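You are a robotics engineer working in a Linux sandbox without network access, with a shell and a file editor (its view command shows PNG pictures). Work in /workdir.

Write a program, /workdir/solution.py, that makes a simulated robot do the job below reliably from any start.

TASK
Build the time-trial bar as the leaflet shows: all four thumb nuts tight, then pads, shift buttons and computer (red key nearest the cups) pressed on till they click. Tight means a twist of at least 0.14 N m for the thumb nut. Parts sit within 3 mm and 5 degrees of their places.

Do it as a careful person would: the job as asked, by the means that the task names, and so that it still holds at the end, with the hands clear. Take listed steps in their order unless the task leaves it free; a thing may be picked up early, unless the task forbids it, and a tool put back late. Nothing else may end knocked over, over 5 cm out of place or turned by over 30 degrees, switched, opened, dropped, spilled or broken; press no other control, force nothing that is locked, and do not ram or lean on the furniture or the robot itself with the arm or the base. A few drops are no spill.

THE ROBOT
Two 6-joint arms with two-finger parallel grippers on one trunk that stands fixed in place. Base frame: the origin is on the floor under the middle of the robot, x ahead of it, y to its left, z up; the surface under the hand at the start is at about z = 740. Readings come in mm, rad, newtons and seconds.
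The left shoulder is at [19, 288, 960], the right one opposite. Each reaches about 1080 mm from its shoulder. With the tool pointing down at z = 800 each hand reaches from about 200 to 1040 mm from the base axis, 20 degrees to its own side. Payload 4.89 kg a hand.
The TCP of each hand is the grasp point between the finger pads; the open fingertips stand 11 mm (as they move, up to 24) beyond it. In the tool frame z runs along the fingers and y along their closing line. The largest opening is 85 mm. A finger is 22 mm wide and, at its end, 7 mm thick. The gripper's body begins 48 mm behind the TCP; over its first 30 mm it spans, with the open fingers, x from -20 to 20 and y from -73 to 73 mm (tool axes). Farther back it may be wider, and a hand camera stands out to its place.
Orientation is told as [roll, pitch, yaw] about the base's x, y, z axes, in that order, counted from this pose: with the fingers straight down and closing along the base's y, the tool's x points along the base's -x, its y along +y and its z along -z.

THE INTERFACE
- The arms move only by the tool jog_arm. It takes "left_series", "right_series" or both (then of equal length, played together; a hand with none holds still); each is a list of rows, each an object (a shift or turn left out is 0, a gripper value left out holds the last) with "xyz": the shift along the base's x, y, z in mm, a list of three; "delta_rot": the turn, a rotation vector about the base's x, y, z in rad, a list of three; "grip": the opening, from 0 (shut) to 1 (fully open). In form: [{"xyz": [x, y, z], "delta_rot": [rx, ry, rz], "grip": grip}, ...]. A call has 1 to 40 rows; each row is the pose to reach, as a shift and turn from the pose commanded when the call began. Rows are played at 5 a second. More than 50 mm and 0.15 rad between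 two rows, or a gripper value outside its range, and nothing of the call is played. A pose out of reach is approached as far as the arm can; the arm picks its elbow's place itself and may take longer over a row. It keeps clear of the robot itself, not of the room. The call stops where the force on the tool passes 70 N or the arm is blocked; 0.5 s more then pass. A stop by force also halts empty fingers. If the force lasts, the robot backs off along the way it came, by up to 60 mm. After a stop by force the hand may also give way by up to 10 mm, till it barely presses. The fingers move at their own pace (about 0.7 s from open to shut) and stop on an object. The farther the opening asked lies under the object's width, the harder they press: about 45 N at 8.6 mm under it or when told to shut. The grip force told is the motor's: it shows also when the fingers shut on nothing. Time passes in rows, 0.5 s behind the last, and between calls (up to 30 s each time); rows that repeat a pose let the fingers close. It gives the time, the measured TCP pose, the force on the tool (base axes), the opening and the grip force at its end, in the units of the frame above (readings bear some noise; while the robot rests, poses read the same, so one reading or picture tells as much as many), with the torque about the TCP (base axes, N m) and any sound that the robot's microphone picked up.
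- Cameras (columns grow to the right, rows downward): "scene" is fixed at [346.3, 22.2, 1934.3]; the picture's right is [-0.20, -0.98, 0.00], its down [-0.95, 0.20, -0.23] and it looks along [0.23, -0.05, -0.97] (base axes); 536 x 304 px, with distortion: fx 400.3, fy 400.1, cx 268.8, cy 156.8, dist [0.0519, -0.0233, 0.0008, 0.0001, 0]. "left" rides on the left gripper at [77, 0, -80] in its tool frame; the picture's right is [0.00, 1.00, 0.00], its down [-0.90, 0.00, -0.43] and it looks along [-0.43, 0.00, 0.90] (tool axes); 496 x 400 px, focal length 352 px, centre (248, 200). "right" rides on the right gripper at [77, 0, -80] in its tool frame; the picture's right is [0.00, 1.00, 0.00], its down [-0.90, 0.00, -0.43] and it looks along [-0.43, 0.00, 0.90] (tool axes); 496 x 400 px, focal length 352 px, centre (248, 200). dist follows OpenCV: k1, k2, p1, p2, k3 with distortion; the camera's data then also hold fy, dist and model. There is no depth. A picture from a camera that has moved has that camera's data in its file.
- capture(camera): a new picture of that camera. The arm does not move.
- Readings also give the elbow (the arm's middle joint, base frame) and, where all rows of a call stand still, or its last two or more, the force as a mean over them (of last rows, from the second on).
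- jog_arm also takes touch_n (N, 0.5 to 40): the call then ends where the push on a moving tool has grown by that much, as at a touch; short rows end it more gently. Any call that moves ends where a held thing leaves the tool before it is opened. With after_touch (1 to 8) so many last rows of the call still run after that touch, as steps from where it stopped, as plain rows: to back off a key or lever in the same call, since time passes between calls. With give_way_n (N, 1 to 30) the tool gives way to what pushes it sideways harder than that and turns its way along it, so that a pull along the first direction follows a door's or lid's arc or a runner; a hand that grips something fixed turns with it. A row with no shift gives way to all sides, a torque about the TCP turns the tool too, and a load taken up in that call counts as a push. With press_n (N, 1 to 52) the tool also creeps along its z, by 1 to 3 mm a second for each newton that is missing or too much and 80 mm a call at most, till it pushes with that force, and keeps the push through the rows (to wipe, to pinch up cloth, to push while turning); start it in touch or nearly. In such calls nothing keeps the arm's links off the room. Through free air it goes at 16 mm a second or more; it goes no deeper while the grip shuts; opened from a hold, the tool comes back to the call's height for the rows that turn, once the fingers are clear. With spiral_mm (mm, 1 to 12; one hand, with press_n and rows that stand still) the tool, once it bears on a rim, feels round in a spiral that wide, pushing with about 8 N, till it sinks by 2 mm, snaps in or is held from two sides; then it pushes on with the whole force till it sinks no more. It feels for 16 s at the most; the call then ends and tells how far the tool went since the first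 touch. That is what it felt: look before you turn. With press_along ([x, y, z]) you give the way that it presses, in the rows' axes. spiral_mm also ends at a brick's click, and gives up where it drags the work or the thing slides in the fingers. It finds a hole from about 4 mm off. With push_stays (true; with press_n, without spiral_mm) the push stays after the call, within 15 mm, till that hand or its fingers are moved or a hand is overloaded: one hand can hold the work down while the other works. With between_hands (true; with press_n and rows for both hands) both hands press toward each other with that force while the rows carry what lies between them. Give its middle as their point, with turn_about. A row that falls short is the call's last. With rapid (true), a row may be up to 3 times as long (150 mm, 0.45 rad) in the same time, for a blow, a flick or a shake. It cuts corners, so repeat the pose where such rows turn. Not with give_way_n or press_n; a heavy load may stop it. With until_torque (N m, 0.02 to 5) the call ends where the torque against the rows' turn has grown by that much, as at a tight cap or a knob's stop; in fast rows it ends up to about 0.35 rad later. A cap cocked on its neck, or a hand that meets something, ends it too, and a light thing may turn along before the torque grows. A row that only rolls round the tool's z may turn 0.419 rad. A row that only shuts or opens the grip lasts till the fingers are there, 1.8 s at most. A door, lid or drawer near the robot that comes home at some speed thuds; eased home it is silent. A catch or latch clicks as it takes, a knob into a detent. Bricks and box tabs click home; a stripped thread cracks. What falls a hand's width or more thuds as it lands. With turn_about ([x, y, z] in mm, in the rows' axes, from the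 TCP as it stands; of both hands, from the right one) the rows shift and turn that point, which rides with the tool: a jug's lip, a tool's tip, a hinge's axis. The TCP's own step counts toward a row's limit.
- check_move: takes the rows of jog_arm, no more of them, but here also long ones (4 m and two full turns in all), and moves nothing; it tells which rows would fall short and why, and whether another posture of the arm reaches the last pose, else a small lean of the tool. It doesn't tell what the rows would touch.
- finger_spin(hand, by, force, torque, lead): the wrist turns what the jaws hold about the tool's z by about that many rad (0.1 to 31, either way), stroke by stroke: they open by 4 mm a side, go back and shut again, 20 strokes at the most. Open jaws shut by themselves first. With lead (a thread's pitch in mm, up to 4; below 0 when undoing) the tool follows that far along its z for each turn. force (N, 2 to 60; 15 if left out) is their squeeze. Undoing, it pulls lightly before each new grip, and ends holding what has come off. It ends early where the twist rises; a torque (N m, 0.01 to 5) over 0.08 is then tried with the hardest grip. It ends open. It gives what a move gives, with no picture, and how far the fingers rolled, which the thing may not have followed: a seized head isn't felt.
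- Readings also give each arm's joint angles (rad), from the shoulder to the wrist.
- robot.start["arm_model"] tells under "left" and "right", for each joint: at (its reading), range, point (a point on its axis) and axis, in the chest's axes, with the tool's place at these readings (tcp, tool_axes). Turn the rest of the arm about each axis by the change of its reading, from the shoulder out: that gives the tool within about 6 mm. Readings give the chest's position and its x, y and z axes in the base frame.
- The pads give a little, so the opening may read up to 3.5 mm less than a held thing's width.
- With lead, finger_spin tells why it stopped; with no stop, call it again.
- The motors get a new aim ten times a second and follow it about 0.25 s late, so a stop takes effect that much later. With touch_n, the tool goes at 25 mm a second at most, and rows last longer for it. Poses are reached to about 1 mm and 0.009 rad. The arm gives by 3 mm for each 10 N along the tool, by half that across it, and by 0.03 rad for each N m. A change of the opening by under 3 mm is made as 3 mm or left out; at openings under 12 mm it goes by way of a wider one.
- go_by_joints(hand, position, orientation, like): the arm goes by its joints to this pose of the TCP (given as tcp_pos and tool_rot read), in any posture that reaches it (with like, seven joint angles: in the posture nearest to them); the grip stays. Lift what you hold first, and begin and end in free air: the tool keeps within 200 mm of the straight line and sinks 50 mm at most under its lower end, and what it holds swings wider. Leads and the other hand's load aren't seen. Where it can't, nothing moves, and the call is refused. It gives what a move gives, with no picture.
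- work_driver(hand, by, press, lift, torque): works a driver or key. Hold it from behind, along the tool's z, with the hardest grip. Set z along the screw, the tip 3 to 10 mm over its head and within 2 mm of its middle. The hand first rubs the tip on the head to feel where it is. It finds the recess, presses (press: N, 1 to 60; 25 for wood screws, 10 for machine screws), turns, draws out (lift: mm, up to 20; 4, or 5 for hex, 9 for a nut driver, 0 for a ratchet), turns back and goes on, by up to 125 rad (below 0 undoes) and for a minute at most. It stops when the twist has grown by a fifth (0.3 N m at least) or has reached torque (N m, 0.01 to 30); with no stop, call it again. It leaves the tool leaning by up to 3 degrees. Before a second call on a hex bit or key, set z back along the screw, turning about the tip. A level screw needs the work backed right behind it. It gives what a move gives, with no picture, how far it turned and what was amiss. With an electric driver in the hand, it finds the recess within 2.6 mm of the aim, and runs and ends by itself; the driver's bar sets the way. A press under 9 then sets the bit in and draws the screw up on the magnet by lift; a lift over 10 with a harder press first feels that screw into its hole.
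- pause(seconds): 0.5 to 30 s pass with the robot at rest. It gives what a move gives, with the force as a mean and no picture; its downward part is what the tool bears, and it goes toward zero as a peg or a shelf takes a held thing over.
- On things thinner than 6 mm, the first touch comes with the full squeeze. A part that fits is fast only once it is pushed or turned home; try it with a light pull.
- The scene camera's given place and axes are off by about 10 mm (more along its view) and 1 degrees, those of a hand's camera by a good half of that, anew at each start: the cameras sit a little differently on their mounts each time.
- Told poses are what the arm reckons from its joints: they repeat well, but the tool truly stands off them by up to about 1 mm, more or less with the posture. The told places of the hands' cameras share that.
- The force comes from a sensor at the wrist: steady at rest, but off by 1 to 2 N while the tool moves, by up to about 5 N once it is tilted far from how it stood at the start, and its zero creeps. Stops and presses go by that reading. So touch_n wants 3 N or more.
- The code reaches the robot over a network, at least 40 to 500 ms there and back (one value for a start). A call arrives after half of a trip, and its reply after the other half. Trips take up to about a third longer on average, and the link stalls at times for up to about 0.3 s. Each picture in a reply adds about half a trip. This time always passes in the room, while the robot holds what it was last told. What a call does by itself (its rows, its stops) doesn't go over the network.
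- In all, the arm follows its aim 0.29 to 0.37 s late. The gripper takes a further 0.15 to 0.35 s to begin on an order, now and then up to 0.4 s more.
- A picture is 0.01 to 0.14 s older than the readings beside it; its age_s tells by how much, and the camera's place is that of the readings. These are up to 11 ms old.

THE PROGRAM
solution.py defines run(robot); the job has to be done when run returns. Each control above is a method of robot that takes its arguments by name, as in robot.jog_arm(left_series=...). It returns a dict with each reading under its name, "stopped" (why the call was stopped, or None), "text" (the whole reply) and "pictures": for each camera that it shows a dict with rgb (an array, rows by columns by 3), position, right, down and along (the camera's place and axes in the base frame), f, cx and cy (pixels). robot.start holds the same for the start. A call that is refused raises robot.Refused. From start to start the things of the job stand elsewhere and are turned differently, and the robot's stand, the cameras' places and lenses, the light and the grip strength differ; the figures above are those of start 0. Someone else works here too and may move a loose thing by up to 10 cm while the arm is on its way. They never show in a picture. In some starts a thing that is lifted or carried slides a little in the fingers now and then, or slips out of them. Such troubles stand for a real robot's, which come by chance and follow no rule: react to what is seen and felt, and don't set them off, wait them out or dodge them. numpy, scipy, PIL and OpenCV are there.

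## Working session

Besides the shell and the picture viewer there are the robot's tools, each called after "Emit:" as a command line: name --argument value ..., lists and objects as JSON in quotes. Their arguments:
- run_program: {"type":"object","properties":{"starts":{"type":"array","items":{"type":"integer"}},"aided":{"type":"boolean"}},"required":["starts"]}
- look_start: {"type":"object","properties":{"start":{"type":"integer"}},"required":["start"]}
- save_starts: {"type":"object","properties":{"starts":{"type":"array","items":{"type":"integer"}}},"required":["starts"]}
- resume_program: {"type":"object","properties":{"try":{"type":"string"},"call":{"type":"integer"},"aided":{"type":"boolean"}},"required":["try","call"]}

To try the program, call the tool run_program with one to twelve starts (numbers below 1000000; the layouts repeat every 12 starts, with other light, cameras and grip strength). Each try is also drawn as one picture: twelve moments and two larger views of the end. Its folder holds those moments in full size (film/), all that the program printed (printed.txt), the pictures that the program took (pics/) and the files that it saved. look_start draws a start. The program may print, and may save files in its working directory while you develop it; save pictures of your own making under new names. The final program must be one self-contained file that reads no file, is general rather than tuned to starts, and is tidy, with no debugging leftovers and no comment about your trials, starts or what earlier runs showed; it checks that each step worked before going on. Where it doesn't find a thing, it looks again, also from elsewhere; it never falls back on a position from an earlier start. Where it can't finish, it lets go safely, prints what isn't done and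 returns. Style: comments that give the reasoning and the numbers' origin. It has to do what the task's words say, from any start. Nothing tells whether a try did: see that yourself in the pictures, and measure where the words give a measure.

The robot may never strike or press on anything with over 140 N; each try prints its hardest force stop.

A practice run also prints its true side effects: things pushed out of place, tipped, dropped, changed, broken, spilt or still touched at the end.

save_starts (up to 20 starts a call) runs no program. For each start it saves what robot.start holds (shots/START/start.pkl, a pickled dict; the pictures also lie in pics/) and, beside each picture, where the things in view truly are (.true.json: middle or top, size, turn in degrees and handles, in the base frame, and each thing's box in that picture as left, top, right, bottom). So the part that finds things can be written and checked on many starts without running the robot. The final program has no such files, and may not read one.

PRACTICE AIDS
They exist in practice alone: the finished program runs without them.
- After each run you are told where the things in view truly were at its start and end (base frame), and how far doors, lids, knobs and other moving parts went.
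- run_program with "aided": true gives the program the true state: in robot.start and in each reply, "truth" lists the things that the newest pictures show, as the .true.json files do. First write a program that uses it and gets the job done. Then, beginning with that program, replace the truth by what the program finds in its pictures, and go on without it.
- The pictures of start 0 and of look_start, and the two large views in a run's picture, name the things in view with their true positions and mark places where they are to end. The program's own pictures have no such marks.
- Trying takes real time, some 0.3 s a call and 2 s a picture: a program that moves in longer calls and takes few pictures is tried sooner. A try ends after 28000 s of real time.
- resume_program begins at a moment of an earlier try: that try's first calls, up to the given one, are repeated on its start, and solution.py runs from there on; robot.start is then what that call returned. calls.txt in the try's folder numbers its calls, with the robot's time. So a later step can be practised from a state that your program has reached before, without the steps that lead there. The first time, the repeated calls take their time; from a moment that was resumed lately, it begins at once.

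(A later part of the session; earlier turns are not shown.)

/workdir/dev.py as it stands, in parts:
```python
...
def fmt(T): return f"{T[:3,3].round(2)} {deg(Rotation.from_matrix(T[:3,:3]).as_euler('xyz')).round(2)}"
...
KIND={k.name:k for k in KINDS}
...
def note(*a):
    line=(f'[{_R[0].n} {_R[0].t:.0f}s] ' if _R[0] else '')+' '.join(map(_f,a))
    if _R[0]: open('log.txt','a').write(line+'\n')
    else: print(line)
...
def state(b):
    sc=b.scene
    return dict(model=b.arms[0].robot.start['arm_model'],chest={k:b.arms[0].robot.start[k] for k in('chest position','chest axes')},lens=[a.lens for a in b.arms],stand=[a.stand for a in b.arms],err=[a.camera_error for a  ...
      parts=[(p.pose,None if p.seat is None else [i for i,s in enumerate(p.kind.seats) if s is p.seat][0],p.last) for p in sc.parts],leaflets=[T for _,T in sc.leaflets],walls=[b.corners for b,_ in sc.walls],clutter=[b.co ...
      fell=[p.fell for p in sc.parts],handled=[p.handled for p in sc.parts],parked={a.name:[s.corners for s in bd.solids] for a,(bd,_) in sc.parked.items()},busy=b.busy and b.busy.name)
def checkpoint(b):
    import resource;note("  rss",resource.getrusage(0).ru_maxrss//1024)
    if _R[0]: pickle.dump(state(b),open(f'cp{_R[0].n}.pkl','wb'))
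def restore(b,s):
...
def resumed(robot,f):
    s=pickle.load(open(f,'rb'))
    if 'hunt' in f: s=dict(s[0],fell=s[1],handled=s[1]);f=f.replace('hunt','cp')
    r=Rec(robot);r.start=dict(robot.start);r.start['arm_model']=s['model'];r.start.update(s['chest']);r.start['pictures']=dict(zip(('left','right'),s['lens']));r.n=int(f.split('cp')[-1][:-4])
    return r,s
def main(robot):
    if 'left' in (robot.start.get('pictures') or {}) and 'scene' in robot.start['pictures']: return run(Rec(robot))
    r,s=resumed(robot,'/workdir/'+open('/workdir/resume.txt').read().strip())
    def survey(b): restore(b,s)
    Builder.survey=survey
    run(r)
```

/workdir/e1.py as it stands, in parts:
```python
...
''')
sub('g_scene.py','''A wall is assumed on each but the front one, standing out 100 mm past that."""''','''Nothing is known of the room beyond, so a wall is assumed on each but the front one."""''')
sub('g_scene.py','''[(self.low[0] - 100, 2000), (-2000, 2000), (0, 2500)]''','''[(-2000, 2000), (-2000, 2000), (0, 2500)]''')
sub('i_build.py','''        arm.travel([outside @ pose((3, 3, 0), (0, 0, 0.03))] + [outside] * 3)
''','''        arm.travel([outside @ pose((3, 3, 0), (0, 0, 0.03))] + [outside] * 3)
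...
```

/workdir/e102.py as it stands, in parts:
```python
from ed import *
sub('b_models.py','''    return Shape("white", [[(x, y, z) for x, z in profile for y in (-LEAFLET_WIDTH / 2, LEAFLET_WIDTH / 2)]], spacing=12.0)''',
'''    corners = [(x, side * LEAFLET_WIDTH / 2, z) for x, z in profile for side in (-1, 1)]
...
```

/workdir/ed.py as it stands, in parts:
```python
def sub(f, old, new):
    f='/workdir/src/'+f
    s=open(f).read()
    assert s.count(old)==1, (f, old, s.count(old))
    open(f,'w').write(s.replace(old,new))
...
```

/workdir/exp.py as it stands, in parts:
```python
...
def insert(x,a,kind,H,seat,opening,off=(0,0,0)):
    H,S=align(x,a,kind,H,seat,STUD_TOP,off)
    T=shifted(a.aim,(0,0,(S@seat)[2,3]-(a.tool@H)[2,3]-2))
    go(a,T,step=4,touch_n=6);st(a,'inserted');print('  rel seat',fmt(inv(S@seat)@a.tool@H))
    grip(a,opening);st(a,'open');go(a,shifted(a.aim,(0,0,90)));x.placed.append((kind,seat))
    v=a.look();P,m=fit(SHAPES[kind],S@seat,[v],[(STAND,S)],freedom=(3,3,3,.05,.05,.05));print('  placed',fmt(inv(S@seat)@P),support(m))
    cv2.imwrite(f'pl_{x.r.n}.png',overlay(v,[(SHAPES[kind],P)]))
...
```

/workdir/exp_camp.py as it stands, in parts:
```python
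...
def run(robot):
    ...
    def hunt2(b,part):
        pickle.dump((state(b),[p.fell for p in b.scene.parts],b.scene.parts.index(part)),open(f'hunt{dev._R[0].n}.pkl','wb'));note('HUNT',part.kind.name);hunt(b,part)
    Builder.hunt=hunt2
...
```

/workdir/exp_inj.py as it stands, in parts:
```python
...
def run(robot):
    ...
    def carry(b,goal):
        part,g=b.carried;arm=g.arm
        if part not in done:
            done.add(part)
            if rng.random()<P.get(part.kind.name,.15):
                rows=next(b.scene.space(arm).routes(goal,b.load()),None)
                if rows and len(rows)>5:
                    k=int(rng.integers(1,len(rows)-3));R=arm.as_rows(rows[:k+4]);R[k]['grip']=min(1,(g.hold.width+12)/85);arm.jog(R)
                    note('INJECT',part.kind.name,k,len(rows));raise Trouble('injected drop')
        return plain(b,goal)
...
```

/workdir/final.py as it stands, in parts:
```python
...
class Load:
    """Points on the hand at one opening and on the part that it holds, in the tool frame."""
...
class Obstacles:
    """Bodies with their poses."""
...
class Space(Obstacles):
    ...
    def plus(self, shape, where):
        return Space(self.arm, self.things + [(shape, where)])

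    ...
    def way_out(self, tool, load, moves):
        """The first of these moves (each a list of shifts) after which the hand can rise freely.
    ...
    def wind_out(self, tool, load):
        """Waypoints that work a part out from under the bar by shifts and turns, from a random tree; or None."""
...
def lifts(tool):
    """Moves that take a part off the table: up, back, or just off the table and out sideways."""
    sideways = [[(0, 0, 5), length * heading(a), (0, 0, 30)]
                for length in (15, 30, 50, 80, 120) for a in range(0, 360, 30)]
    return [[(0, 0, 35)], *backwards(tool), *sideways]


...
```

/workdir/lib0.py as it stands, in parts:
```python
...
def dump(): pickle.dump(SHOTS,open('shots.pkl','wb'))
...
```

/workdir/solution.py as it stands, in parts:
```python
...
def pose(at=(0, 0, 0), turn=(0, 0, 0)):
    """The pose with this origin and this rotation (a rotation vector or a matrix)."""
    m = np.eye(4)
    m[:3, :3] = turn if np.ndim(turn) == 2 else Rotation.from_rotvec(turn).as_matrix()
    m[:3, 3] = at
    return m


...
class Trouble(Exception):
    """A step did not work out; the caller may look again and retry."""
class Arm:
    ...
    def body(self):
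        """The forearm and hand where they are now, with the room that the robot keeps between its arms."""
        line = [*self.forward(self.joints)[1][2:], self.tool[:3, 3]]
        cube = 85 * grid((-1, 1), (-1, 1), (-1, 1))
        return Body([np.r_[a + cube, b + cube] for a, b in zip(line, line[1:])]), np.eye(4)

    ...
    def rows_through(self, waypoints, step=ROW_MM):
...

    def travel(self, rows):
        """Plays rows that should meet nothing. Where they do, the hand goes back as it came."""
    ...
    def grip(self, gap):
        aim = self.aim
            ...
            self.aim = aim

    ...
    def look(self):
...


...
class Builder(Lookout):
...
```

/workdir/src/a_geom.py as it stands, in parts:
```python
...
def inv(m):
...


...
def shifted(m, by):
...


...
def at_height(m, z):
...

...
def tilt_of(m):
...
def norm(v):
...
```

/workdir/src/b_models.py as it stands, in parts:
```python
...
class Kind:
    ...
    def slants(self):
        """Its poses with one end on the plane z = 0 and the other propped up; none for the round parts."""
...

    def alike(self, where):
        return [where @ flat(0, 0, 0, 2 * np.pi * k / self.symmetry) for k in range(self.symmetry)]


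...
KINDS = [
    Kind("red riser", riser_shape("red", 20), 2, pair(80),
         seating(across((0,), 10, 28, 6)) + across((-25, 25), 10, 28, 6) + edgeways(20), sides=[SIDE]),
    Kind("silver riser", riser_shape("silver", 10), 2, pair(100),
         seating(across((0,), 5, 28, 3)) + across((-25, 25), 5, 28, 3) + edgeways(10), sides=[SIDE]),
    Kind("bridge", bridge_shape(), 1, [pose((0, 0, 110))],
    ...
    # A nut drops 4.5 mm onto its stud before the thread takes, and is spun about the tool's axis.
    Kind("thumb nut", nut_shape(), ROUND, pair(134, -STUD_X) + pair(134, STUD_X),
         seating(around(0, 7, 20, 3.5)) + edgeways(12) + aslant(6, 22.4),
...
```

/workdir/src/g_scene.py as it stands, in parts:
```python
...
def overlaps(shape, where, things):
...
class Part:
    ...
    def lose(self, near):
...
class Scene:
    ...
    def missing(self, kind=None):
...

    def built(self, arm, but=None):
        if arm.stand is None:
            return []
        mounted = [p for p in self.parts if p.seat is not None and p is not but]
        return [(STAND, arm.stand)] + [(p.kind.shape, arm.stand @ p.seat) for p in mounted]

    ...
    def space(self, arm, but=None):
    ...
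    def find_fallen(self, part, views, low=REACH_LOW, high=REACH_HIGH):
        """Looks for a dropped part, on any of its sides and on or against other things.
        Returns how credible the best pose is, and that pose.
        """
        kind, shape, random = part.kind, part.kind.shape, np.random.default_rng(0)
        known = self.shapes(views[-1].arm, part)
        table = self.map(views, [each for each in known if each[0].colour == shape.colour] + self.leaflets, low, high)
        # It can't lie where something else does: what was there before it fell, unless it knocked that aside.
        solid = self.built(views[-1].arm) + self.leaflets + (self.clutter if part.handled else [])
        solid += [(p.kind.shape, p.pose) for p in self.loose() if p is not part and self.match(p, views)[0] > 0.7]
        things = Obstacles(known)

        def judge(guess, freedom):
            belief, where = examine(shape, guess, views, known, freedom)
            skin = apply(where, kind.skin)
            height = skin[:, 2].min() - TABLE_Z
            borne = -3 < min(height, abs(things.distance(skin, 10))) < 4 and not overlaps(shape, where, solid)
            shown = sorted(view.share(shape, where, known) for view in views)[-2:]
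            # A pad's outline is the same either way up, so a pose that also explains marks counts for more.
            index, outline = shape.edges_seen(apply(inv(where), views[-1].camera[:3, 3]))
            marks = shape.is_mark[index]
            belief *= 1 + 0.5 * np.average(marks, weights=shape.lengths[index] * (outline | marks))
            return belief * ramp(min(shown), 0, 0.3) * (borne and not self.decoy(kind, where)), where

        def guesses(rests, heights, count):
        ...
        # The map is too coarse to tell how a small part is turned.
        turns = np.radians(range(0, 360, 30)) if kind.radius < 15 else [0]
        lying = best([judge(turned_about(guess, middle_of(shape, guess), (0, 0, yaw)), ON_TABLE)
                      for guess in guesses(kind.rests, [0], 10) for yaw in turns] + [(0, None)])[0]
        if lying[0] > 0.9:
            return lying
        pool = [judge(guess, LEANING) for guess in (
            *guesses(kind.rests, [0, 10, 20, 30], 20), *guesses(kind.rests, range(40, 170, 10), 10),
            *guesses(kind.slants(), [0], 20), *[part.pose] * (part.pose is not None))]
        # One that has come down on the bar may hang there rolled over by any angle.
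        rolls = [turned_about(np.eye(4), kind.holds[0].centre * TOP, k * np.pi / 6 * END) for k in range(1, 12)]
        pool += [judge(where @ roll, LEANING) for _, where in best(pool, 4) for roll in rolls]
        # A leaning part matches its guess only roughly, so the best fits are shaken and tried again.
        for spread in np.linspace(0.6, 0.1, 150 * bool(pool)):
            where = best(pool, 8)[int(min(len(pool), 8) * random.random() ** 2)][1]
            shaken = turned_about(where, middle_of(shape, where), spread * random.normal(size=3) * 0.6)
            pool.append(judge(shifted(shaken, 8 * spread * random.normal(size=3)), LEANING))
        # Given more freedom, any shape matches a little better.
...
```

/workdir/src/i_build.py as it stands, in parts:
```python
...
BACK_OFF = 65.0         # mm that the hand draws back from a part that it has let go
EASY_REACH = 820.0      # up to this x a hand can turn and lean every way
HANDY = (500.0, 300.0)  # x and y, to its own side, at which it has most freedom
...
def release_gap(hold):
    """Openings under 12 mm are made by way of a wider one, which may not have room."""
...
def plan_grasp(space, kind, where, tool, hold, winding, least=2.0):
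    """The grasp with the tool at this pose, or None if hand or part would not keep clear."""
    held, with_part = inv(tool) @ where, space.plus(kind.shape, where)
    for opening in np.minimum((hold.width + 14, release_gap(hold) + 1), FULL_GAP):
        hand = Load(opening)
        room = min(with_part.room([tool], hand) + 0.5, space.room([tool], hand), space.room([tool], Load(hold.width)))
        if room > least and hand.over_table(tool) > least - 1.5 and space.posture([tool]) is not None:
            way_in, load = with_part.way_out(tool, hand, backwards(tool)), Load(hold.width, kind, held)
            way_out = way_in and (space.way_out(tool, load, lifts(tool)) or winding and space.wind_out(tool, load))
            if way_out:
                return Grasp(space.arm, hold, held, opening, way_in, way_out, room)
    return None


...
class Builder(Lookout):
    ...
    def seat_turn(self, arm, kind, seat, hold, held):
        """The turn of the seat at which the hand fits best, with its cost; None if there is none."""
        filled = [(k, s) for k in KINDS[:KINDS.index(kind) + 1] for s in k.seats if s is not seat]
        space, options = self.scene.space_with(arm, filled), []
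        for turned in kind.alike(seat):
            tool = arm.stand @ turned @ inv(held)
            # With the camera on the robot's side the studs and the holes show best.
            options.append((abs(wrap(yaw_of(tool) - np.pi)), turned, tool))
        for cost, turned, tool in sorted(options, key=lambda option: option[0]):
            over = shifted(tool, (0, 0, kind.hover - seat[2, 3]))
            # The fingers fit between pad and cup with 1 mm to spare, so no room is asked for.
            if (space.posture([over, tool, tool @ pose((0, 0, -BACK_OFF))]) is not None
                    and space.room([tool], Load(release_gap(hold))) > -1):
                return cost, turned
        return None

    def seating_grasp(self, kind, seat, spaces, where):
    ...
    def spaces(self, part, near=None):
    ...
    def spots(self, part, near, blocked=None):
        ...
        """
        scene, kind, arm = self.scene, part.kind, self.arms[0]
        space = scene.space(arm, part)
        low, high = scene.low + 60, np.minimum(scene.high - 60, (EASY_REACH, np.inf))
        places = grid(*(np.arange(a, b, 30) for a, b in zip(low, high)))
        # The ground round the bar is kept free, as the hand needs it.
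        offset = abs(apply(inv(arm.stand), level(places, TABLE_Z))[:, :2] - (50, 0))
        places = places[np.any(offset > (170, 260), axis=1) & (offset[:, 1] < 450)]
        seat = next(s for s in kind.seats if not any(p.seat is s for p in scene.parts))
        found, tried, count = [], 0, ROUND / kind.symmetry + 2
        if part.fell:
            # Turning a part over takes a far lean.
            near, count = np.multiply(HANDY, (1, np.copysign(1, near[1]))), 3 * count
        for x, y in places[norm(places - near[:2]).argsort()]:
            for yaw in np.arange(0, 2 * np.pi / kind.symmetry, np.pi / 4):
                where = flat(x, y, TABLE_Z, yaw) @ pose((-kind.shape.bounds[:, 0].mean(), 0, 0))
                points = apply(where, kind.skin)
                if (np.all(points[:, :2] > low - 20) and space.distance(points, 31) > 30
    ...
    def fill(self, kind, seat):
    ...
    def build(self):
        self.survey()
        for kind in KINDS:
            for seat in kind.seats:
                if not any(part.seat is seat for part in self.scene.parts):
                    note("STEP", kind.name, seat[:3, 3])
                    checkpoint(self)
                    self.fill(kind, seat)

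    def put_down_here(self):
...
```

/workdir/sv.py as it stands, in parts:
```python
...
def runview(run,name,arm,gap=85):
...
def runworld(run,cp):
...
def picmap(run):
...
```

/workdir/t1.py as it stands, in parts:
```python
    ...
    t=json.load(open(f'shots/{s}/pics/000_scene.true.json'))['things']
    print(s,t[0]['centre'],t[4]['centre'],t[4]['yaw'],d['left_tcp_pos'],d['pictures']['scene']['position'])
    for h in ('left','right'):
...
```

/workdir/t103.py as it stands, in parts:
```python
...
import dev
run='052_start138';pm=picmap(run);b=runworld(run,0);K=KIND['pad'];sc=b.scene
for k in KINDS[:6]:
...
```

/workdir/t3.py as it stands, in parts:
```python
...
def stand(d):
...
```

```bash
cd /workdir && diff -r src src_bak_051 && python3 - <<'EOF'
from ed import *
sub('b_models.py','''    def alike(self, where):
''','''    def threaded(self, where, seats):
        """Whether it has dropped onto one of these seats, so that it sits over studs or nuts, or in a socket."""
        # A pad's pocket has the most play, 3 mm each way.
        return tilt_of(where) < 0.3 and any(
            norm((where - seat)[:2, 3]) < 5 and seat[2, 3] - 2 < where[2, 3] < self.entry for seat in seats)

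    def alike(self, where):
''')
sub('g_scene.py','''    def built(self, arm, but=None):
''','''    def empty_seats(self, kind):
        return [seat for seat in kind.seats if not any(p.seat is seat for p in self.parts)]

    def built(self, arm, but=None):
''')
sub('g_scene.py','''        things = Obstacles(known)

''','''        things, stand, seats = Obstacles(known), views[-1].arm.stand, self.empty_seats(kind)

''')
sub('g_scene.py','''and not overlaps(shape, where, solid)
''','''and not overlaps(shape, where, solid)
            # The shapes have no hollows, so on its seat it seems to lie inside what it sits on.
            borne |= kind.threaded(inv(stand) @ where, seats)
''')
sub('g_scene.py','''            *guesses(kind.slants(), [0], 20), *[part.pose] * (part.pose is not None))]
''','''            *guesses(kind.slants(), [0], 20), *[part.pose] * (part.pose is not None),
            *(stand @ at_height(seat, z) for seat in seats for z in np.arange(seat[2, 3], kind.entry + 4, 4)))]
''')
sub('i_build.py','''    held, with_part = inv(tool) @ where, space.plus(kind.shape, where)
''','''    held, with_part, on_stand = inv(tool) @ where, space.plus(kind.shape, where), inv(space.arm.stand) @ where
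    straight_up = None
    if kind.threaded(on_stand, kind.seats):
        # It comes off its seat only as it went on, and the fingers have no more room than in seating it.
        straight_up, least = [shifted(tool, (0, 0, kind.hover - on_stand[2, 3]))], SNUG
''')
sub('i_build.py','''            way_out = way_in and (space.way_out(tool, load, lifts(tool)) or winding and space.wind_out(tool, load))
''','''            way_out = way_in and (straight_up or space.way_out(tool, load, lifts(tool))
                                  or winding and space.wind_out(tool, load))
''')
sub('i_build.py','''            # The fingers fit between pad and cup with 1 mm to spare, so no room is asked for.
''','')
sub('i_build.py','''Load(release_gap(hold))) > -1):''','''Load(release_gap(hold))) > SNUG):''')
sub('i_build.py','''EASY_REACH =''','''SNUG = -1.0             # the room asked for at a seat: the fingers fit between pad and cup with only 1 mm to spare
EASY_REACH =''')
sub('i_build.py','''        seat = next(s for s in kind.seats if not any(p.seat is s for p in scene.parts))
''','''        seat = scene.empty_seats(kind)[0]
''')
sub('i_build.py','''            for seat in kind.seats:
                if not any(part.seat is seat for part in self.scene.parts):
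                    note("STEP", kind.name, seat[:3, 3])
                    checkpoint(self)
                    self.fill(kind, seat)
''','''            for seat in self.scene.empty_seats(kind):
                note("STEP", kind.name, seat[:3, 3])
                checkpoint(self)
                self.fill(kind, seat)
''')
EOF
grep -n "def tilt_of\|def at_height" -A4 src/a_geom.py
cat > t104.py <<'EOF'
from sv import *
import dev
run='052_start138';pm=picmap(run);b=runworld(run,0);K=KIND['pad'];sc=b.scene
for k in KINDS[:6]:
    for p,s in zip([p for p in sc.parts if p.kind is k],k.seats): p.pose=None;p.seat=s
pads=[p for p in sc.parts if p.kind is K];pads[0].pose=None;pads[0].seat=K.seats[0]
part=pads[1];part.lose(np.array([700,-140.]));part.fell=part.handled=True
pickle.dump(state(b),open(f'runs/{run}/cp749.pkl','wb'))
views=[runview(run,pm[c],b.arms[0 if 'left' in pm[c] else 1]) for c in (755,758,761,764)];print([pm[c] for c in (743,755)])
t0=time.time();bel,w=sc.find_fallen(part,views,part.last[:2]-300,part.last[:2]+300);print(bel,fmt(w),time.time()-t0)
part.pose=w
g=b.seating_grasp(K,K.seats[1],b.spaces(part),w);print(g.arm.name,g.opening,g.room,[fmt(x) for x in g.way_in+g.way_out])
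# every kind on every seat
for k in KINDS:
  for i,s in enumerate(k.seats):
    b=runworld(run,0);sc=b.scene
    for p in sc.parts: p.pose=None
    for j in KINDS[:KINDS.index(k)+1]:
        for p,t in list(zip([p for p in sc.parts if p.kind is j],j.seats))[:i if j is k else None]: p.seat=t
    part=sc.missing(k)[0];part.pose=shifted(b.arms[0].stand@s,(0,0,{'thumb nut':5.5}.get(k.name,1)))
    g=b.seating_grasp(k,s,b.spaces(part),part.pose)
    print(k.name,i,g and (g.arm.name,g.opening,round(g.room,1),[fmt(inv(b.arms[0].stand)@x) for x in g.way_in+g.way_out]))
EOF
python3 t104.py
```

```text
61:def at_height(m, z):
62-    return pose((*m[:2, 3], z), m[:3, :3])
63-
64-
65-def turn_between(a, b):
--
96:def tilt_of(m):
97-    return np.arccos(np.clip(m[2, 2], -1, 1))
98-
99-
100-def heading(degrees):
['804_right', '816_right']
0.844036653075727 [ 699.95 -139.54  875.32] [-0.51 -0.   -4.1 ] 41.20321583747864
right 67.6 -0.14157776263193966 ['[ 700.01 -138.64  976.73] [-179.49    0.    175.9 ]', '[ 699.96 -139.26  943.43] [-179.49    0.    175.9 ]']
red riser 0 ('left', np.float64(42.0), np.float64(5.0), ['[  0.08  55.   178.87] [-180.     -0.05 -180.  ]', '[  0.1   55.07 193.87] [-180.     -0.05 -180.  ]'])
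red riser 1 ('right', np.float64(42.0), np.float64(4.9), ['[  0.08 -55.   178.87] [-180.     -0.05 -180.  ]', '[  0.1  -54.93 193.99] [-180.     -0.05 -180.  ]'])
silver riser 0 ('left', np.float64(42.0), np.float64(3.0), ['[  0.09  55.   196.87] [-180.     -0.05 -180.  ]', '[  0.08  55.06 191.87] [-180.     -0.05 -180.  ]'])
silver riser 1 ('right', np.float64(42.0), np.float64(2.9), ['[  0.09 -55.   196.87] [-180.     -0.05 -180.  ]', '[  0.08 -54.94 191.99] [-180.     -0.05 -180.  ]'])
bridge 0 ('right', np.float64(37.6), np.float64(7.7), ['[ 45.09   0.   206.65] [-180.     -0.05 -180.  ]', '[ 45.07   0.05 191.74] [-180.     -0.05 -180.  ]'])
extension 0 ('left', np.float64(42.0), np.float64(3.5), ['[ 38.09  55.   215.37] [-180.     -0.05 -180.  ]', '[ 38.06  55.04 192.37] [-180.     -0.05 -180.  ]'])
extension 1 ('right', np.float64(42.0), np.float64(3.4), ['[ 38.09 -55.   215.37] [-180.     -0.05 -180.  ]', '[ 38.06 -54.96 192.49] [-180.     -0.05 -180.  ]'])
cup 0 ('left', np.float64(17.0), np.float64(6.2), ['[  0.09  -6.59 233.52] [ 165.59   -0.05 -179.99]', '[  0.05  10.86 200.72] [ 165.59   -0.05 -179.99]'])
cup 1 ('right', np.float64(17.0), np.float64(6.2), ['[   0.09 -116.59  233.52] [ 165.59   -0.05 -179.99]', '[  0.05 -99.14 200.84] [ 165.59   -0.05 -179.99]'])
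thumb nut 0 ('left', np.float64(34.0), np.float64(7.1), ['[-21.91  55.   237.32] [180.    -0.05 180.  ]', '[-21.95  55.03 193.82] [180.    -0.05 180.  ]'])
thumb nut 1 ('right', np.float64(34.0), np.float64(7.0), ['[-21.91 -55.   237.32] [180.    -0.05 180.  ]', '[-21.95 -54.97 193.99] [180.    -0.05 180.  ]'])
thumb nut 2 ('left', np.float64(34.0), np.float64(7.1), ['[ 22.09  55.   237.32] [180.    -0.05 180.  ]', '[ 22.05  55.03 193.82] [180.    -0.05 180.  ]'])
thumb nut 3 ('right', np.float64(34.0), np.float64(7.0), ['[ 22.09 -55.   237.32] [180.    -0.05 180.  ]', '[ 22.05 -54.97 193.91] [180.    -0.05 180.  ]'])
pad 0 ('left', np.float64(67.6), np.float64(0.1), ['[  0.08  55.   236.41] [-180.     -0.05 -180.  ]', '[  0.05  55.03 203.41] [-180.     -0.05 -180.  ]'])
pad 1 ('right', np.float64(67.6), np.float64(-0.1), ['[  0.08 -55.   236.41] [-180.     -0.05 -180.  ]', '[  0.05 -54.97 203.53] [-180.     -0.05 -180.  ]'])
shift button 0 ('left', np.float64(37.2), np.float64(0.8), ['[139.74  55.   297.34] [180.    23.95 180.  ]', '[168.18  55.03 263.36] [180.    23.95 180.  ]'])
shift button 1 ('right', np.float64(37.2), np.float64(2.4), ['[155.71 -55.   301.72] [180.    11.95 180.  ]', '[170.23 -54.97 263.04] [180.    11.95 180.  ]'])
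computer 0 ('right', np.float64(60.0), np.float64(4.2), ['[ 92.08   0.   216.77] [-180.     -0.05 -180.  ]', '[ 92.06   0.04 193.69] [-180.     -0.05 -180.  ]'])
```

```bash
cd /workdir && cat > e108.py <<'EOF'
import sys; sys.path.insert(0,'/workdir')
from dev import *
import dev
def run(robot):
    r,s=resumed(robot,'/workdir/runs/052_start138/cp749.pkl')
    def survey(b):
        restore(b,s);b.busy=b.arms[1];b.scene.parked[b.arms[0]]=b.arms[0].body()
        for a in b.arms: a.look()
    Builder.survey=survey
    dev.run(r)
EOF
cp e108.py solution.py
```

```text
(no output)
```

Emit:
resume_program --try "052_start138" --call 749

```text
start 138: the program ran to its end; ended at 2222 s after 177 calls; force stops 0; side effects: none; picture: runs/053_start138/film.png
truly, at the start (base frame, mm): tall red riser middle [683.0, 335.0, 750.0], turned 82.0 degrees; tall red riser middle [713.0, -506.0, 750.0], turned -178.0 degrees; short silver riser middle [507.0, 147.0, 745.0], turned 37.0 degrees; short silver riser middle [515.0, -335.0, 745.0], turned -107.0 degrees; blue bridge middle [836.0, -98.0, 746.0], turned -90.0 degrees; bar extension middle [724.0, 140.0, 782.0], turned -67.0 degrees; bar extension middle [718.0, -273.0, 782.0], turned -102.0 degrees; white arm cup middle [775.0, 436.0, 750.0], turned 41.0 degrees; white arm cup middle [688.0, -389.0, 750.0], turned -8.0 degrees; thumb nut middle [629.0, -14.0, 746.0], turned -74.0 degrees; thumb nut middle [508.0, -24.0, 746.0], turned -51.0 degrees; grey arm pad middle [959.0, 274.0, 750.0], turned 9.0 degrees; orange shift button middle [792.0, 45.0, 752.0], turned -175.0 degrees; thumb nut middle [632.0, -175.0, 746.0], turned -162.0 degrees; thumb nut middle [485.0, -422.0, 746.0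], turned -43.0 degrees; grey arm pad middle [796.0, -498.0, 750.0], turned 166.0 degrees
truly, at the end (base frame, mm): tall red riser middle [700.0, -140.0, 830.0], turned -90.0 degrees; tall red riser middle [700.0, -31.0, 830.0], turned -90.0 degrees; short silver riser middle [700.0, -30.0, 845.0], turned 90.0 degrees; short silver riser middle [700.0, -140.0, 845.0], turned -90.0 degrees; blue bridge middle [733.0, -85.0, 856.0], turned -90.0 degrees; bar extension middle [764.0, -30.0, 900.0], turned -90.0 degrees; bar extension middle [764.0, -140.0, 900.0], turned -90.0 degrees; white arm cup middle [700.0, -141.0, 880.0], turned -90.0 degrees; white arm cup middle [701.0, -31.0, 880.0], turned -90.0 degrees; grey arm pad middle [701.0, -31.0, 884.0], turned 90.0 degrees; orange shift button middle [872.0, -140.0, 949.0], turned 172.0 degrees; grey arm pad middle [700.0, -141.0, 884.0], turned 90.0 degrees; orange shift button middle [872.0, -30.0, 949.0], turned -88.0 degrees; bike computer middle [792.0, -85.0, 867.0], turned -90.0 degrees
The bar is built.
```

```bash
cd /workdir && cp final_051.py solution.py && ls runs | tail -3 && grep -v "rss\|detour" runs/053_start138/log.txt | sed 's/  */ /g; s/\[ /[/g' | cut -c1-150 | head -32; diff -r src src_bak_051 | grep -c '^[<>]'
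```

```text
052_start140
052_start141
053_start138
[751 0s] STEP pad [0. -55. 134.]
[766 1902s] fallen pad 0.84 [699.91 -139.49 875.47] [0.13 0.12 -3.93]
[772 1938s] confirm pad 1.00 [699.82 -139.75 874.93] [-0.67 -0.42 -4.01]
[775 1963s] inspect pad 0.96 [-1.63 -0.29 1.34] [0.02 -0.01 0.22]
[775 1963s] take pad right hold[0.0, 0.0, 15.0] tilt 0.65 room 0.63 1
[782 1974s] gripped 54.10 56.5 [0. -1.8 1.5] [0.4 0.02 -0.69] [-0.08 0.01 -0.01]
[786 1978s] held 0.99 [0.72 0.21 -0.1 ] [0.27 0.6 -0.27]
[786 1978s] line up [0.51 0.98 18.78] [0.29 0.41 -0.21] stand [0.15 -0.13 -0.13] [-0. 0.11 0.04]
[792 1984s] held 1.00 [0.76 0.45 -0.08] [0.29 0.82 -0.18]
[792 1984s] line up [-0.06 0.25 0.24] [0.13 0.21 0.07] stand [0.52 0.17 -0.01] [-0.04 0.12 0.06]
[793 1988s] lowered 3.14 [-0.2 -1.8 -0.2] 
[794 1990s] press 12 136.93 [-2.4 -2.4 11.5] 
[795 1992s] press 20 136.83 [-4.4 -2.8 19.2] 
[796 1994s] press 28 135.73 [-8.6 -4.1 28.2] snap
[796 1994s] let go [-1.22 0.45 1.74] [-0.08 0.05 0.07]
[802 2001s] seated 1.00 [-1.36 0.08 1.57] [0.3 -1.14 0.51]
[802 2001s] STEP shift button [172. 55. 197.]
[808 2009s] inspect shift button 0.97 [0.26 0.07 -0.03] [-0. -0.04 -0. ]
[808 2009s] take shift button right hold[0, 0, 15] tilt 12.04 room 7.20 1
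[815 2020s] gripped 23.10 57.1 [0.8 -1.9 0.9] [0.07 0.21 0.2 ] [-0.1 -0.16 0.14]
[819 2027s] held 0.95 [-0.25 0.07 -0.04] [0.01 0.03 0. ]
[819 2027s] line up [-0.49 0.55 19.43] [0.12 -0.03 0.03] stand [-0.08 -0.11 -0.07] [-0.01 0.01 0. ]
[822 2030s] held 0.77 [-0.44 -0. -0.04] [-0.22 0.3 0. ]
[822 2030s] line up [-0.08 -0.11 0.53] [-0.22 0.34 -0.09] stand [-0.05 -0.02 -0.05] [-0. 0. 0.]
[823 2033s] lowered 1.93 [1. -1.2 1.4] 
[824 2036s] press 12 198.59 [1. -1.5 12.2] 
[825 2038s] press 20 197.59 [-0.3 -2.5 19.8] snap
[825 2038s] let go [-0.12 0.03 0.65] [-0. -0.22 -0.1 ]
[832 2046s] seated 0.92 [0.07 0.07 0.43] [-0.08 -0.32 0.01]
[832 2046s] STEP shift button [172. -55. 197.]
[832 2046s] set aside shift button [791.97 46.09 740.1 ] [0.03 -0.01 12.97] 3 True
[838 2068s] inspect shift button 0.96 [-0.13 -0.17 0.19] [0. 0. 0.]
40
```

View /workdir/runs/053_start138/film.png

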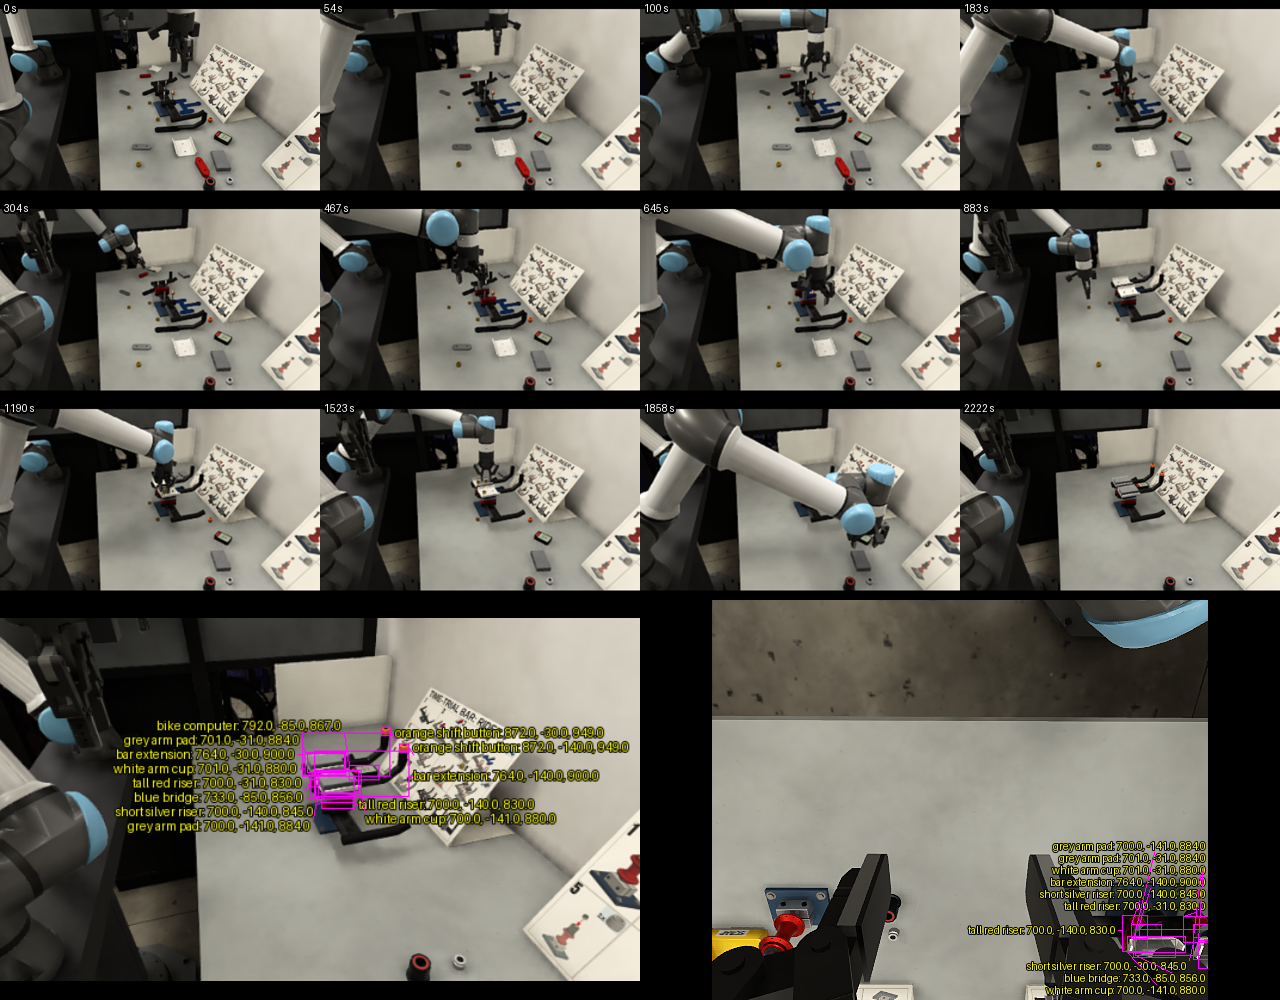

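```bash
cd /workdir && cat > exp_seat.py <<'EOF'
import sys; sys.path.insert(0,'/workdir')
from dev import *
import dev
def run(robot):
    rng=np.random.default_rng(int(abs(robot.start['left_tcp_pos'][0]*100)));done=set();plain=Builder.line_up;dev.print=lambda *a:note('PRINT',*a);res=[]
    which={k:k.seats[rng.integers(len(k.seats))] for k in KINDS}
    def line_up(b,seat,turned):
        stand=plain(b,seat,turned);part,g=b.carried
        if part.kind not in done and seat is which[part.kind]:
            done.add(part.kind);g.arm.grip(release_gap(g.hold)+4);g.arm.travel(g.arm.rows_through([g.arm.aim@pose((0,0,-25))],8))
            note('INJECT',part.kind.name);res.append(part.kind.name[:3]);raise Trouble('injected drop')
        return stand
    Builder.line_up=line_up
    hunt=Builder.hunt
    def hunt2(b,part):
        pickle.dump((state(b),[p.fell for p in b.scene.parts],b.scene.parts.index(part)),open(f'hunt{dev._R[0].n}.pkl','wb'));note('HUNT',part.kind.name);hunt(b,part)
    Builder.hunt=hunt2
    fill=Builder.fill
    def fill2(b,kind,seat):
        try: fill(b,kind,seat)
        except Trouble as e:
            note('FAILED',e);res.append('FAIL:'+kind.name)
            if kind.fastening=='stack': raise
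    Builder.fill=fill2;dev.ATTEMPTS=8
    dev.main(robot);print(' '.join(res))
EOF
cp exp_seat.py solution.py
```

```text
(no output)
```

Emit:
run_program --starts '[133,136]'

```text
start 133: the program ran to its end; ended at 789 s after 421 calls; force stops 2, the hardest at 95 N; side effects: none; picture: runs/054_start133/film.png
truly, at the start (base frame, mm): tall red riser middle [868.0, 203.0, 750.0], turned 23.0 degrees; tall red riser middle [512.0, -399.0, 750.0], turned 0.0 degrees; short silver riser middle [640.0, 410.0, 745.0], turned 17.0 degrees; short silver riser middle [846.0, -598.0, 745.0], turned 1.0 degrees; blue bridge middle [798.0, -35.0, 746.0], turned -90.0 degrees; bar extension middle [649.0, 245.0, 782.0], turned -79.0 degrees; bar extension middle [545.0, -273.0, 782.0], turned -93.0 degrees; white arm cup middle [528.0, 375.0, 750.0], turned 33.0 degrees; white arm cup middle [668.0, -387.0, 750.0], turned 120.0 degrees; thumb nut middle [501.0, 106.0, 746.0], turned 19.0 degrees; grey arm pad middle [810.0, 372.0, 750.0], turned -89.0 degrees; orange shift button middle [788.0, 80.0, 752.0], turned 34.0 degrees; thumb nut middle [568.0, 178.0, 746.0], turned -154.0 degrees; thumb nut middle [567.0, -95.0, 746.0], turned 108.0 degrees; grey arm pad middle [388.0, -80.0, 750.0], turned -123.0 degrees; orange shift button middle [454.0, -206.0, 752.0], turned -155.0 degrees
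truly, at the end (base frame, mm): tall red riser middle [650.0, 20.0, 830.0], turned 90.0 degrees; tall red riser middle [650.0, -90.0, 830.0], turned -90.0 degrees; short silver riser middle [650.0, 20.0, 845.0], turned 90.0 degrees; short silver riser middle [480.0, -342.0, 745.0], turned 94.0 degrees; blue bridge middle [798.0, -35.0, 746.0], turned -90.0 degrees; bar extension middle [649.0, 245.0, 782.0], turned -79.0 degrees; bar extension middle [545.0, -273.0, 782.0], turned -93.0 degrees; white arm cup middle [528.0, 375.0, 750.0], turned 33.0 degrees; white arm cup middle [668.0, -387.0, 750.0], turned 120.0 degrees; thumb nut middle [501.0, 106.0, 746.0], turned 19.0 degrees; thumb nut middle [709.0, -138.0, 746.0], turned -64.0 degrees; grey arm pad middle [810.0, 372.0, 750.0], turned -89.0 degrees; orange shift button middle [788.0, 80.0, 752.0], turned 34.0 degrees; thumb nut middle [568.0, 178.0, 746.0], turned -154.0 degrees; thumb nut middle [567.0, -95.0, 746.0], turned 108.0 degrees; grey arm pad middle [388.0, -80.0, 750.0], turned -123.0 degrees
red sil FAIL:silver riser

start 136: the program ran to its end; ended at 2988 s after 1224 calls; force stops 0; side effects: none; picture: runs/054_start136/film.png
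truly, at the start (base frame, mm): tall red riser middle [970.0, 417.0, 750.0], turned 106.0 degrees; tall red riser middle [860.0, -272.0, 750.0], turned 76.0 degrees; short silver riser middle [728.0, 421.0, 745.0], turned 143.0 degrees; short silver riser middle [739.0, -340.0, 745.0], turned -21.0 degrees; blue bridge middle [810.0, 101.0, 746.0], turned -76.0 degrees; bar extension middle [538.0, 145.0, 782.0], turned 176.0 degrees; bar extension middle [476.0, -140.0, 782.0], turned -11.0 degrees; white arm cup middle [663.0, 272.0, 750.0], turned -138.0 degrees; white arm cup middle [626.0, -346.0, 750.0], turned -90.0 degrees; thumb nut middle [519.0, 309.0, 746.0], turned 141.0 degrees; thumb nut middle [864.0, 349.0, 746.0], turned -138.0 degrees; grey arm pad middle [833.0, 262.0, 750.0], turned 24.0 degrees; orange shift button middle [760.0, -21.0, 752.0], turned -75.0 degrees; thumb nut middle [886.0, -120.0, 746.0], turned -144.0 degrees; thumb nut middle [593.0, 25.0, 746.0], turned -126.0 degrees; grey arm pad middle [773.0, -107.0, 750.0], turned 168.0 degrees
truly, at the end (base frame, mm): tall red riser middle [700.0, 69.0, 830.0], turned 90.0 degrees; tall red riser middle [700.0, -40.0, 830.0], turned 90.0 degrees; short silver riser middle [700.0, 69.0, 845.0], turned 90.0 degrees; short silver riser middle [700.0, -40.0, 845.0], turned -90.0 degrees; blue bridge middle [733.0, 15.0, 856.0], turned -90.0 degrees; bar extension middle [764.0, 70.0, 900.0], turned -90.0 degrees; bar extension middle [764.0, -40.0, 900.0], turned -90.0 degrees; white arm cup middle [701.0, 69.0, 880.0], turned -90.0 degrees; white arm cup middle [701.0, -40.0, 880.0], turned -90.0 degrees; grey arm pad middle [701.0, 69.0, 884.0], turned 90.0 degrees; orange shift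 button middle [872.0, 70.0, 949.0], turned -100.0 degrees; grey arm pad middle [701.0, -40.0, 884.0], turned -90.0 degrees; orange shift button middle [872.0, -41.0, 949.0], turned -83.0 degrees; bike computer middle [792.0, 15.0, 867.0], turned -90.0 degrees
red sil bri ext cup thu pad shi com
```

```bash
cd /workdir && cp final_051.py solution.py; for r in runs/054_start*; do echo $r; grep -E "INJECT|fallen|confirm|TROUBLE|FAILED|PRINT|DROPPED|SLID" $r/log.txt | grep -v "injected" | sed 's/  */ /g; s/\[ /[/g' | cut -c1-130 | head -70; done
```

```text
runs/054_start133
[126 192s] fallen thumb nut 1.05 [707.85 -136.39 739.47] [-0. -0.01 -149.49]
[132 202s] confirm thumb nut 0.98 [708.26 -136.71 739.9 ] [-0.02 0. 129.93]
[173 269s] PRINT Trying again: the right arm was stopped: stopped in row 5 (right hand): the held thing left the tool; the comm
[173 269s] TROUBLE the right arm was stopped: stopped in row 5 (right hand): the held thing left the tool; the commanded pose is [
[174 270s] DROPPED red riser [-137.61 -364.5 64.26] [179.99 -0.07 90.32]
[189 292s] fallen red riser 1.06 [497.66 -402.27 740.16] [0.01 -0.01 83.84]
[195 303s] confirm red riser 1.05 [497.53 -403.07 740.11] [0.02 -0.04 83.68]
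[214 326s] INJECT red riser
[215 328s] DROPPED red riser [0.73 -54.81 200.19] [179.75 -0.05 179.87]
[230 346s] fallen red riser 1.01 [649.39 -89.03 819.6 ] [-0.15 -0.2 1.17]
[236 390s] confirm red riser 1.07 [649.35 -88.55 820.03] [0.29 0.17 0.75]
[310 524s] INJECT silver riser
[311 526s] DROPPED silver riser [0. -54.71 200.16] [-179.96 0.07 -179.67]
[326 546s] fallen silver riser 1.07 [649.37 -89.07 839.68] [-0.43 0.05 -0.2 ]
[332 580s] confirm silver riser 0.91 [649.17 -89.83 840.83] [-4.38 -0.2 -0.2 ]
[343 609s] PRINT Trying again: the right arm was stopped: stopped in row 7 (right hand): the held thing left the tool; the comm
[343 609s] TROUBLE the right arm was stopped: stopped in row 7 (right hand): the held thing left the tool; the commanded pose is [
[344 610s] DROPPED silver riser [0.3 -53.22 169.77] [-175.43 -0.04 179.7 ]
[359 632s] fallen silver riser 1.03 [649.22 -88.98 849.92] [-179.97 0.11 -0.4 ]
[365 667s] confirm silver riser 1.03 [649.45 -88.87 853.01] [177.27 1.6 -0.39]
[382 727s] PRINT Trying again: the fingers didn't shut on the silver riser.
[382 727s] TROUBLE the fingers didn't shut on the silver riser [544.88 -91.09 898.26] [-174.79 58.21 -173.93] 42.00 [-0.2 -1. -0.1
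[407 765s] PRINT Trying again: the right arm was stopped: stopped in row 9 (right hand): the force on the tool passed its limit
[407 765s] TROUBLE the right arm was stopped: stopped in row 9 (right hand): the force on the tool passed its limit at 80 N (the [
[411 769s] PRINT Trying again: the right arm was stopped: stopped in row 5 (right hand): the force on the tool passed its limit
[411 769s] TROUBLE the right arm was stopped: stopped in row 5 (right hand): the force on the tool passed its limit at 95 N (the [
[411 769s] FAILED the silver riser could not be mounted
[411 769s] PRINT Given up: the silver riser could not be mounted.
[421 789s] PRINT Not mounted: silver riser, bridge, extension, extension, cup, cup, thumb nut, thumb nut, thumb nut, thumb nut,
runs/054_start136
[99 153s] confirm pad 0.85 [832.12 263.61 739.97] [-0.1 -0.08 113.82]
[145 254s] INJECT red riser
[146 256s] DROPPED red riser [0.93 54.81 199.78] [179.88 0.48 -179.96]
[161 282s] fallen red riser 1.03 [699.26 70.54 820.57] [0.06 0.01 1.1 ]
[167 320s] confirm red riser 1.07 [699.3 70.53 820.03] [0.13 0.02 1.11]
[280 517s] INJECT silver riser
[281 518s] DROPPED silver riser [0.76 -54.97 197.55] [-179.67 0.01 -179.98]
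[296 541s] fallen silver riser 1.04 [698.77 -39.43 850.29] [179.76 0.15 0.81]
[302 576s] confirm silver riser 1.05 [698.78 -39.75 840.04] [-0.35 0.33 0.74]
[368 711s] INJECT bridge
[369 712s] DROPPED bridge [52.27 0.61 199.61] [179.88 -12.64 -179.96]
[385 740s] fallen bridge 0.97 [698.58 15.84 849.75] [-0.11 0.59 -0.09]
[391 776s] confirm bridge 1.04 [698.55 15.98 849.89] [-0.01 0.58 -0.03]
[494 962s] INJECT extension
[495 964s] DROPPED extension [38.47 -55.2 198.76] [-179.96 0.01 179.79]
[511 992s] fallen extension 0.91 [698.47 -39.41 862.22] [-0.86 5.14 -1.06]
[518 1037s] confirm extension 0.96 [698.8 -39.34 862.25] [-0.71 4.67 -0.97]
[586 1174s] PRINT Trying again: the fingers didn't shut on the cup.
[586 1174s] TROUBLE the fingers didn't shut on the cup [625.97 -407.1 842.89] [165.39 0.29 -179.66] 16.80 [-0.7 -0.8 -1.1]
[614 1215s] INJECT cup
[615 1216s] DROPPED cup [0.46 -4.43 206.46] [-165.64 -0.51 -179.87]
[630 1242s] fallen cup 0.99 [698.6 -39.14 870.03] [0.12 0.19 0.27]
[636 1278s] confirm cup 1.00 [698.94 -39.28 870.04] [-0.14 -0.05 -179.64]
[692 1387s] INJECT thumb nut
[693 1388s] DROPPED thumb nut [-21.84 55.25 199.25] [-179.83 -0.04 179.87]
[717 1427s] fallen thumb nut 1.10 [677.09 70.74 879.88] [0.41 -0.7 -2.02]
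[723 1454s] confirm thumb nut 1.10 [677.05 70.8 880.12] [0.75 1.02 -20.38]
[879 2304s] INJECT pad
[880 2306s] DROPPED pad [-5.08 54.87 208.92] [179.88 11.94 -179.67]
[895 2326s] fallen pad 0.73 [699.52 70.4 875.41] [0.11 -0.35 0.79]
[901 2363s] confirm pad 1.00 [699.56 70.34 875.27] [0.79 -0.57 0.29]
[915 2401s] SLID 0.95 [-1.64 -0.01 1.43] [0.35 1. -0.37]
[1038 2588s] INJECT shift button
[1039 2590s] DROPPED shift button [165.57 -54.84 268.63] [179.75 12.21 179.74]
[1052 2613s] fallen shift button 0.81 [863.4 -34.84 969.39] [161.19 10.04 81.85]
[1058 2637s] confirm shift button 0.88 [871.53 -39.26 942.23] [-17.08 -0.02 68.7 ]
[1089 2704s] fallen shift button 1.10 [491.14 -310.25 739.86] [0.01 0. -11.54]
[1095 2718s] confirm shift button 1.11 [491.56 -310.46 740.33] [0.02 -0.03 -94.11]
[1164 2841s] INJECT computer
[1165 2842s] DROPPED computer [92.19 0.59 177.75] [179.93 0.18 -179.98]
[1183 2879s] fallen computer 1.19 [791.66 15.42 859.44] [-0.02 0.37 0.86]
[1192 2925s] confirm computer 1.19 [791.77 15. 859.58] [0.1 -0.12 0.65]
[1224 2988s] PRINT The bar is built.
```

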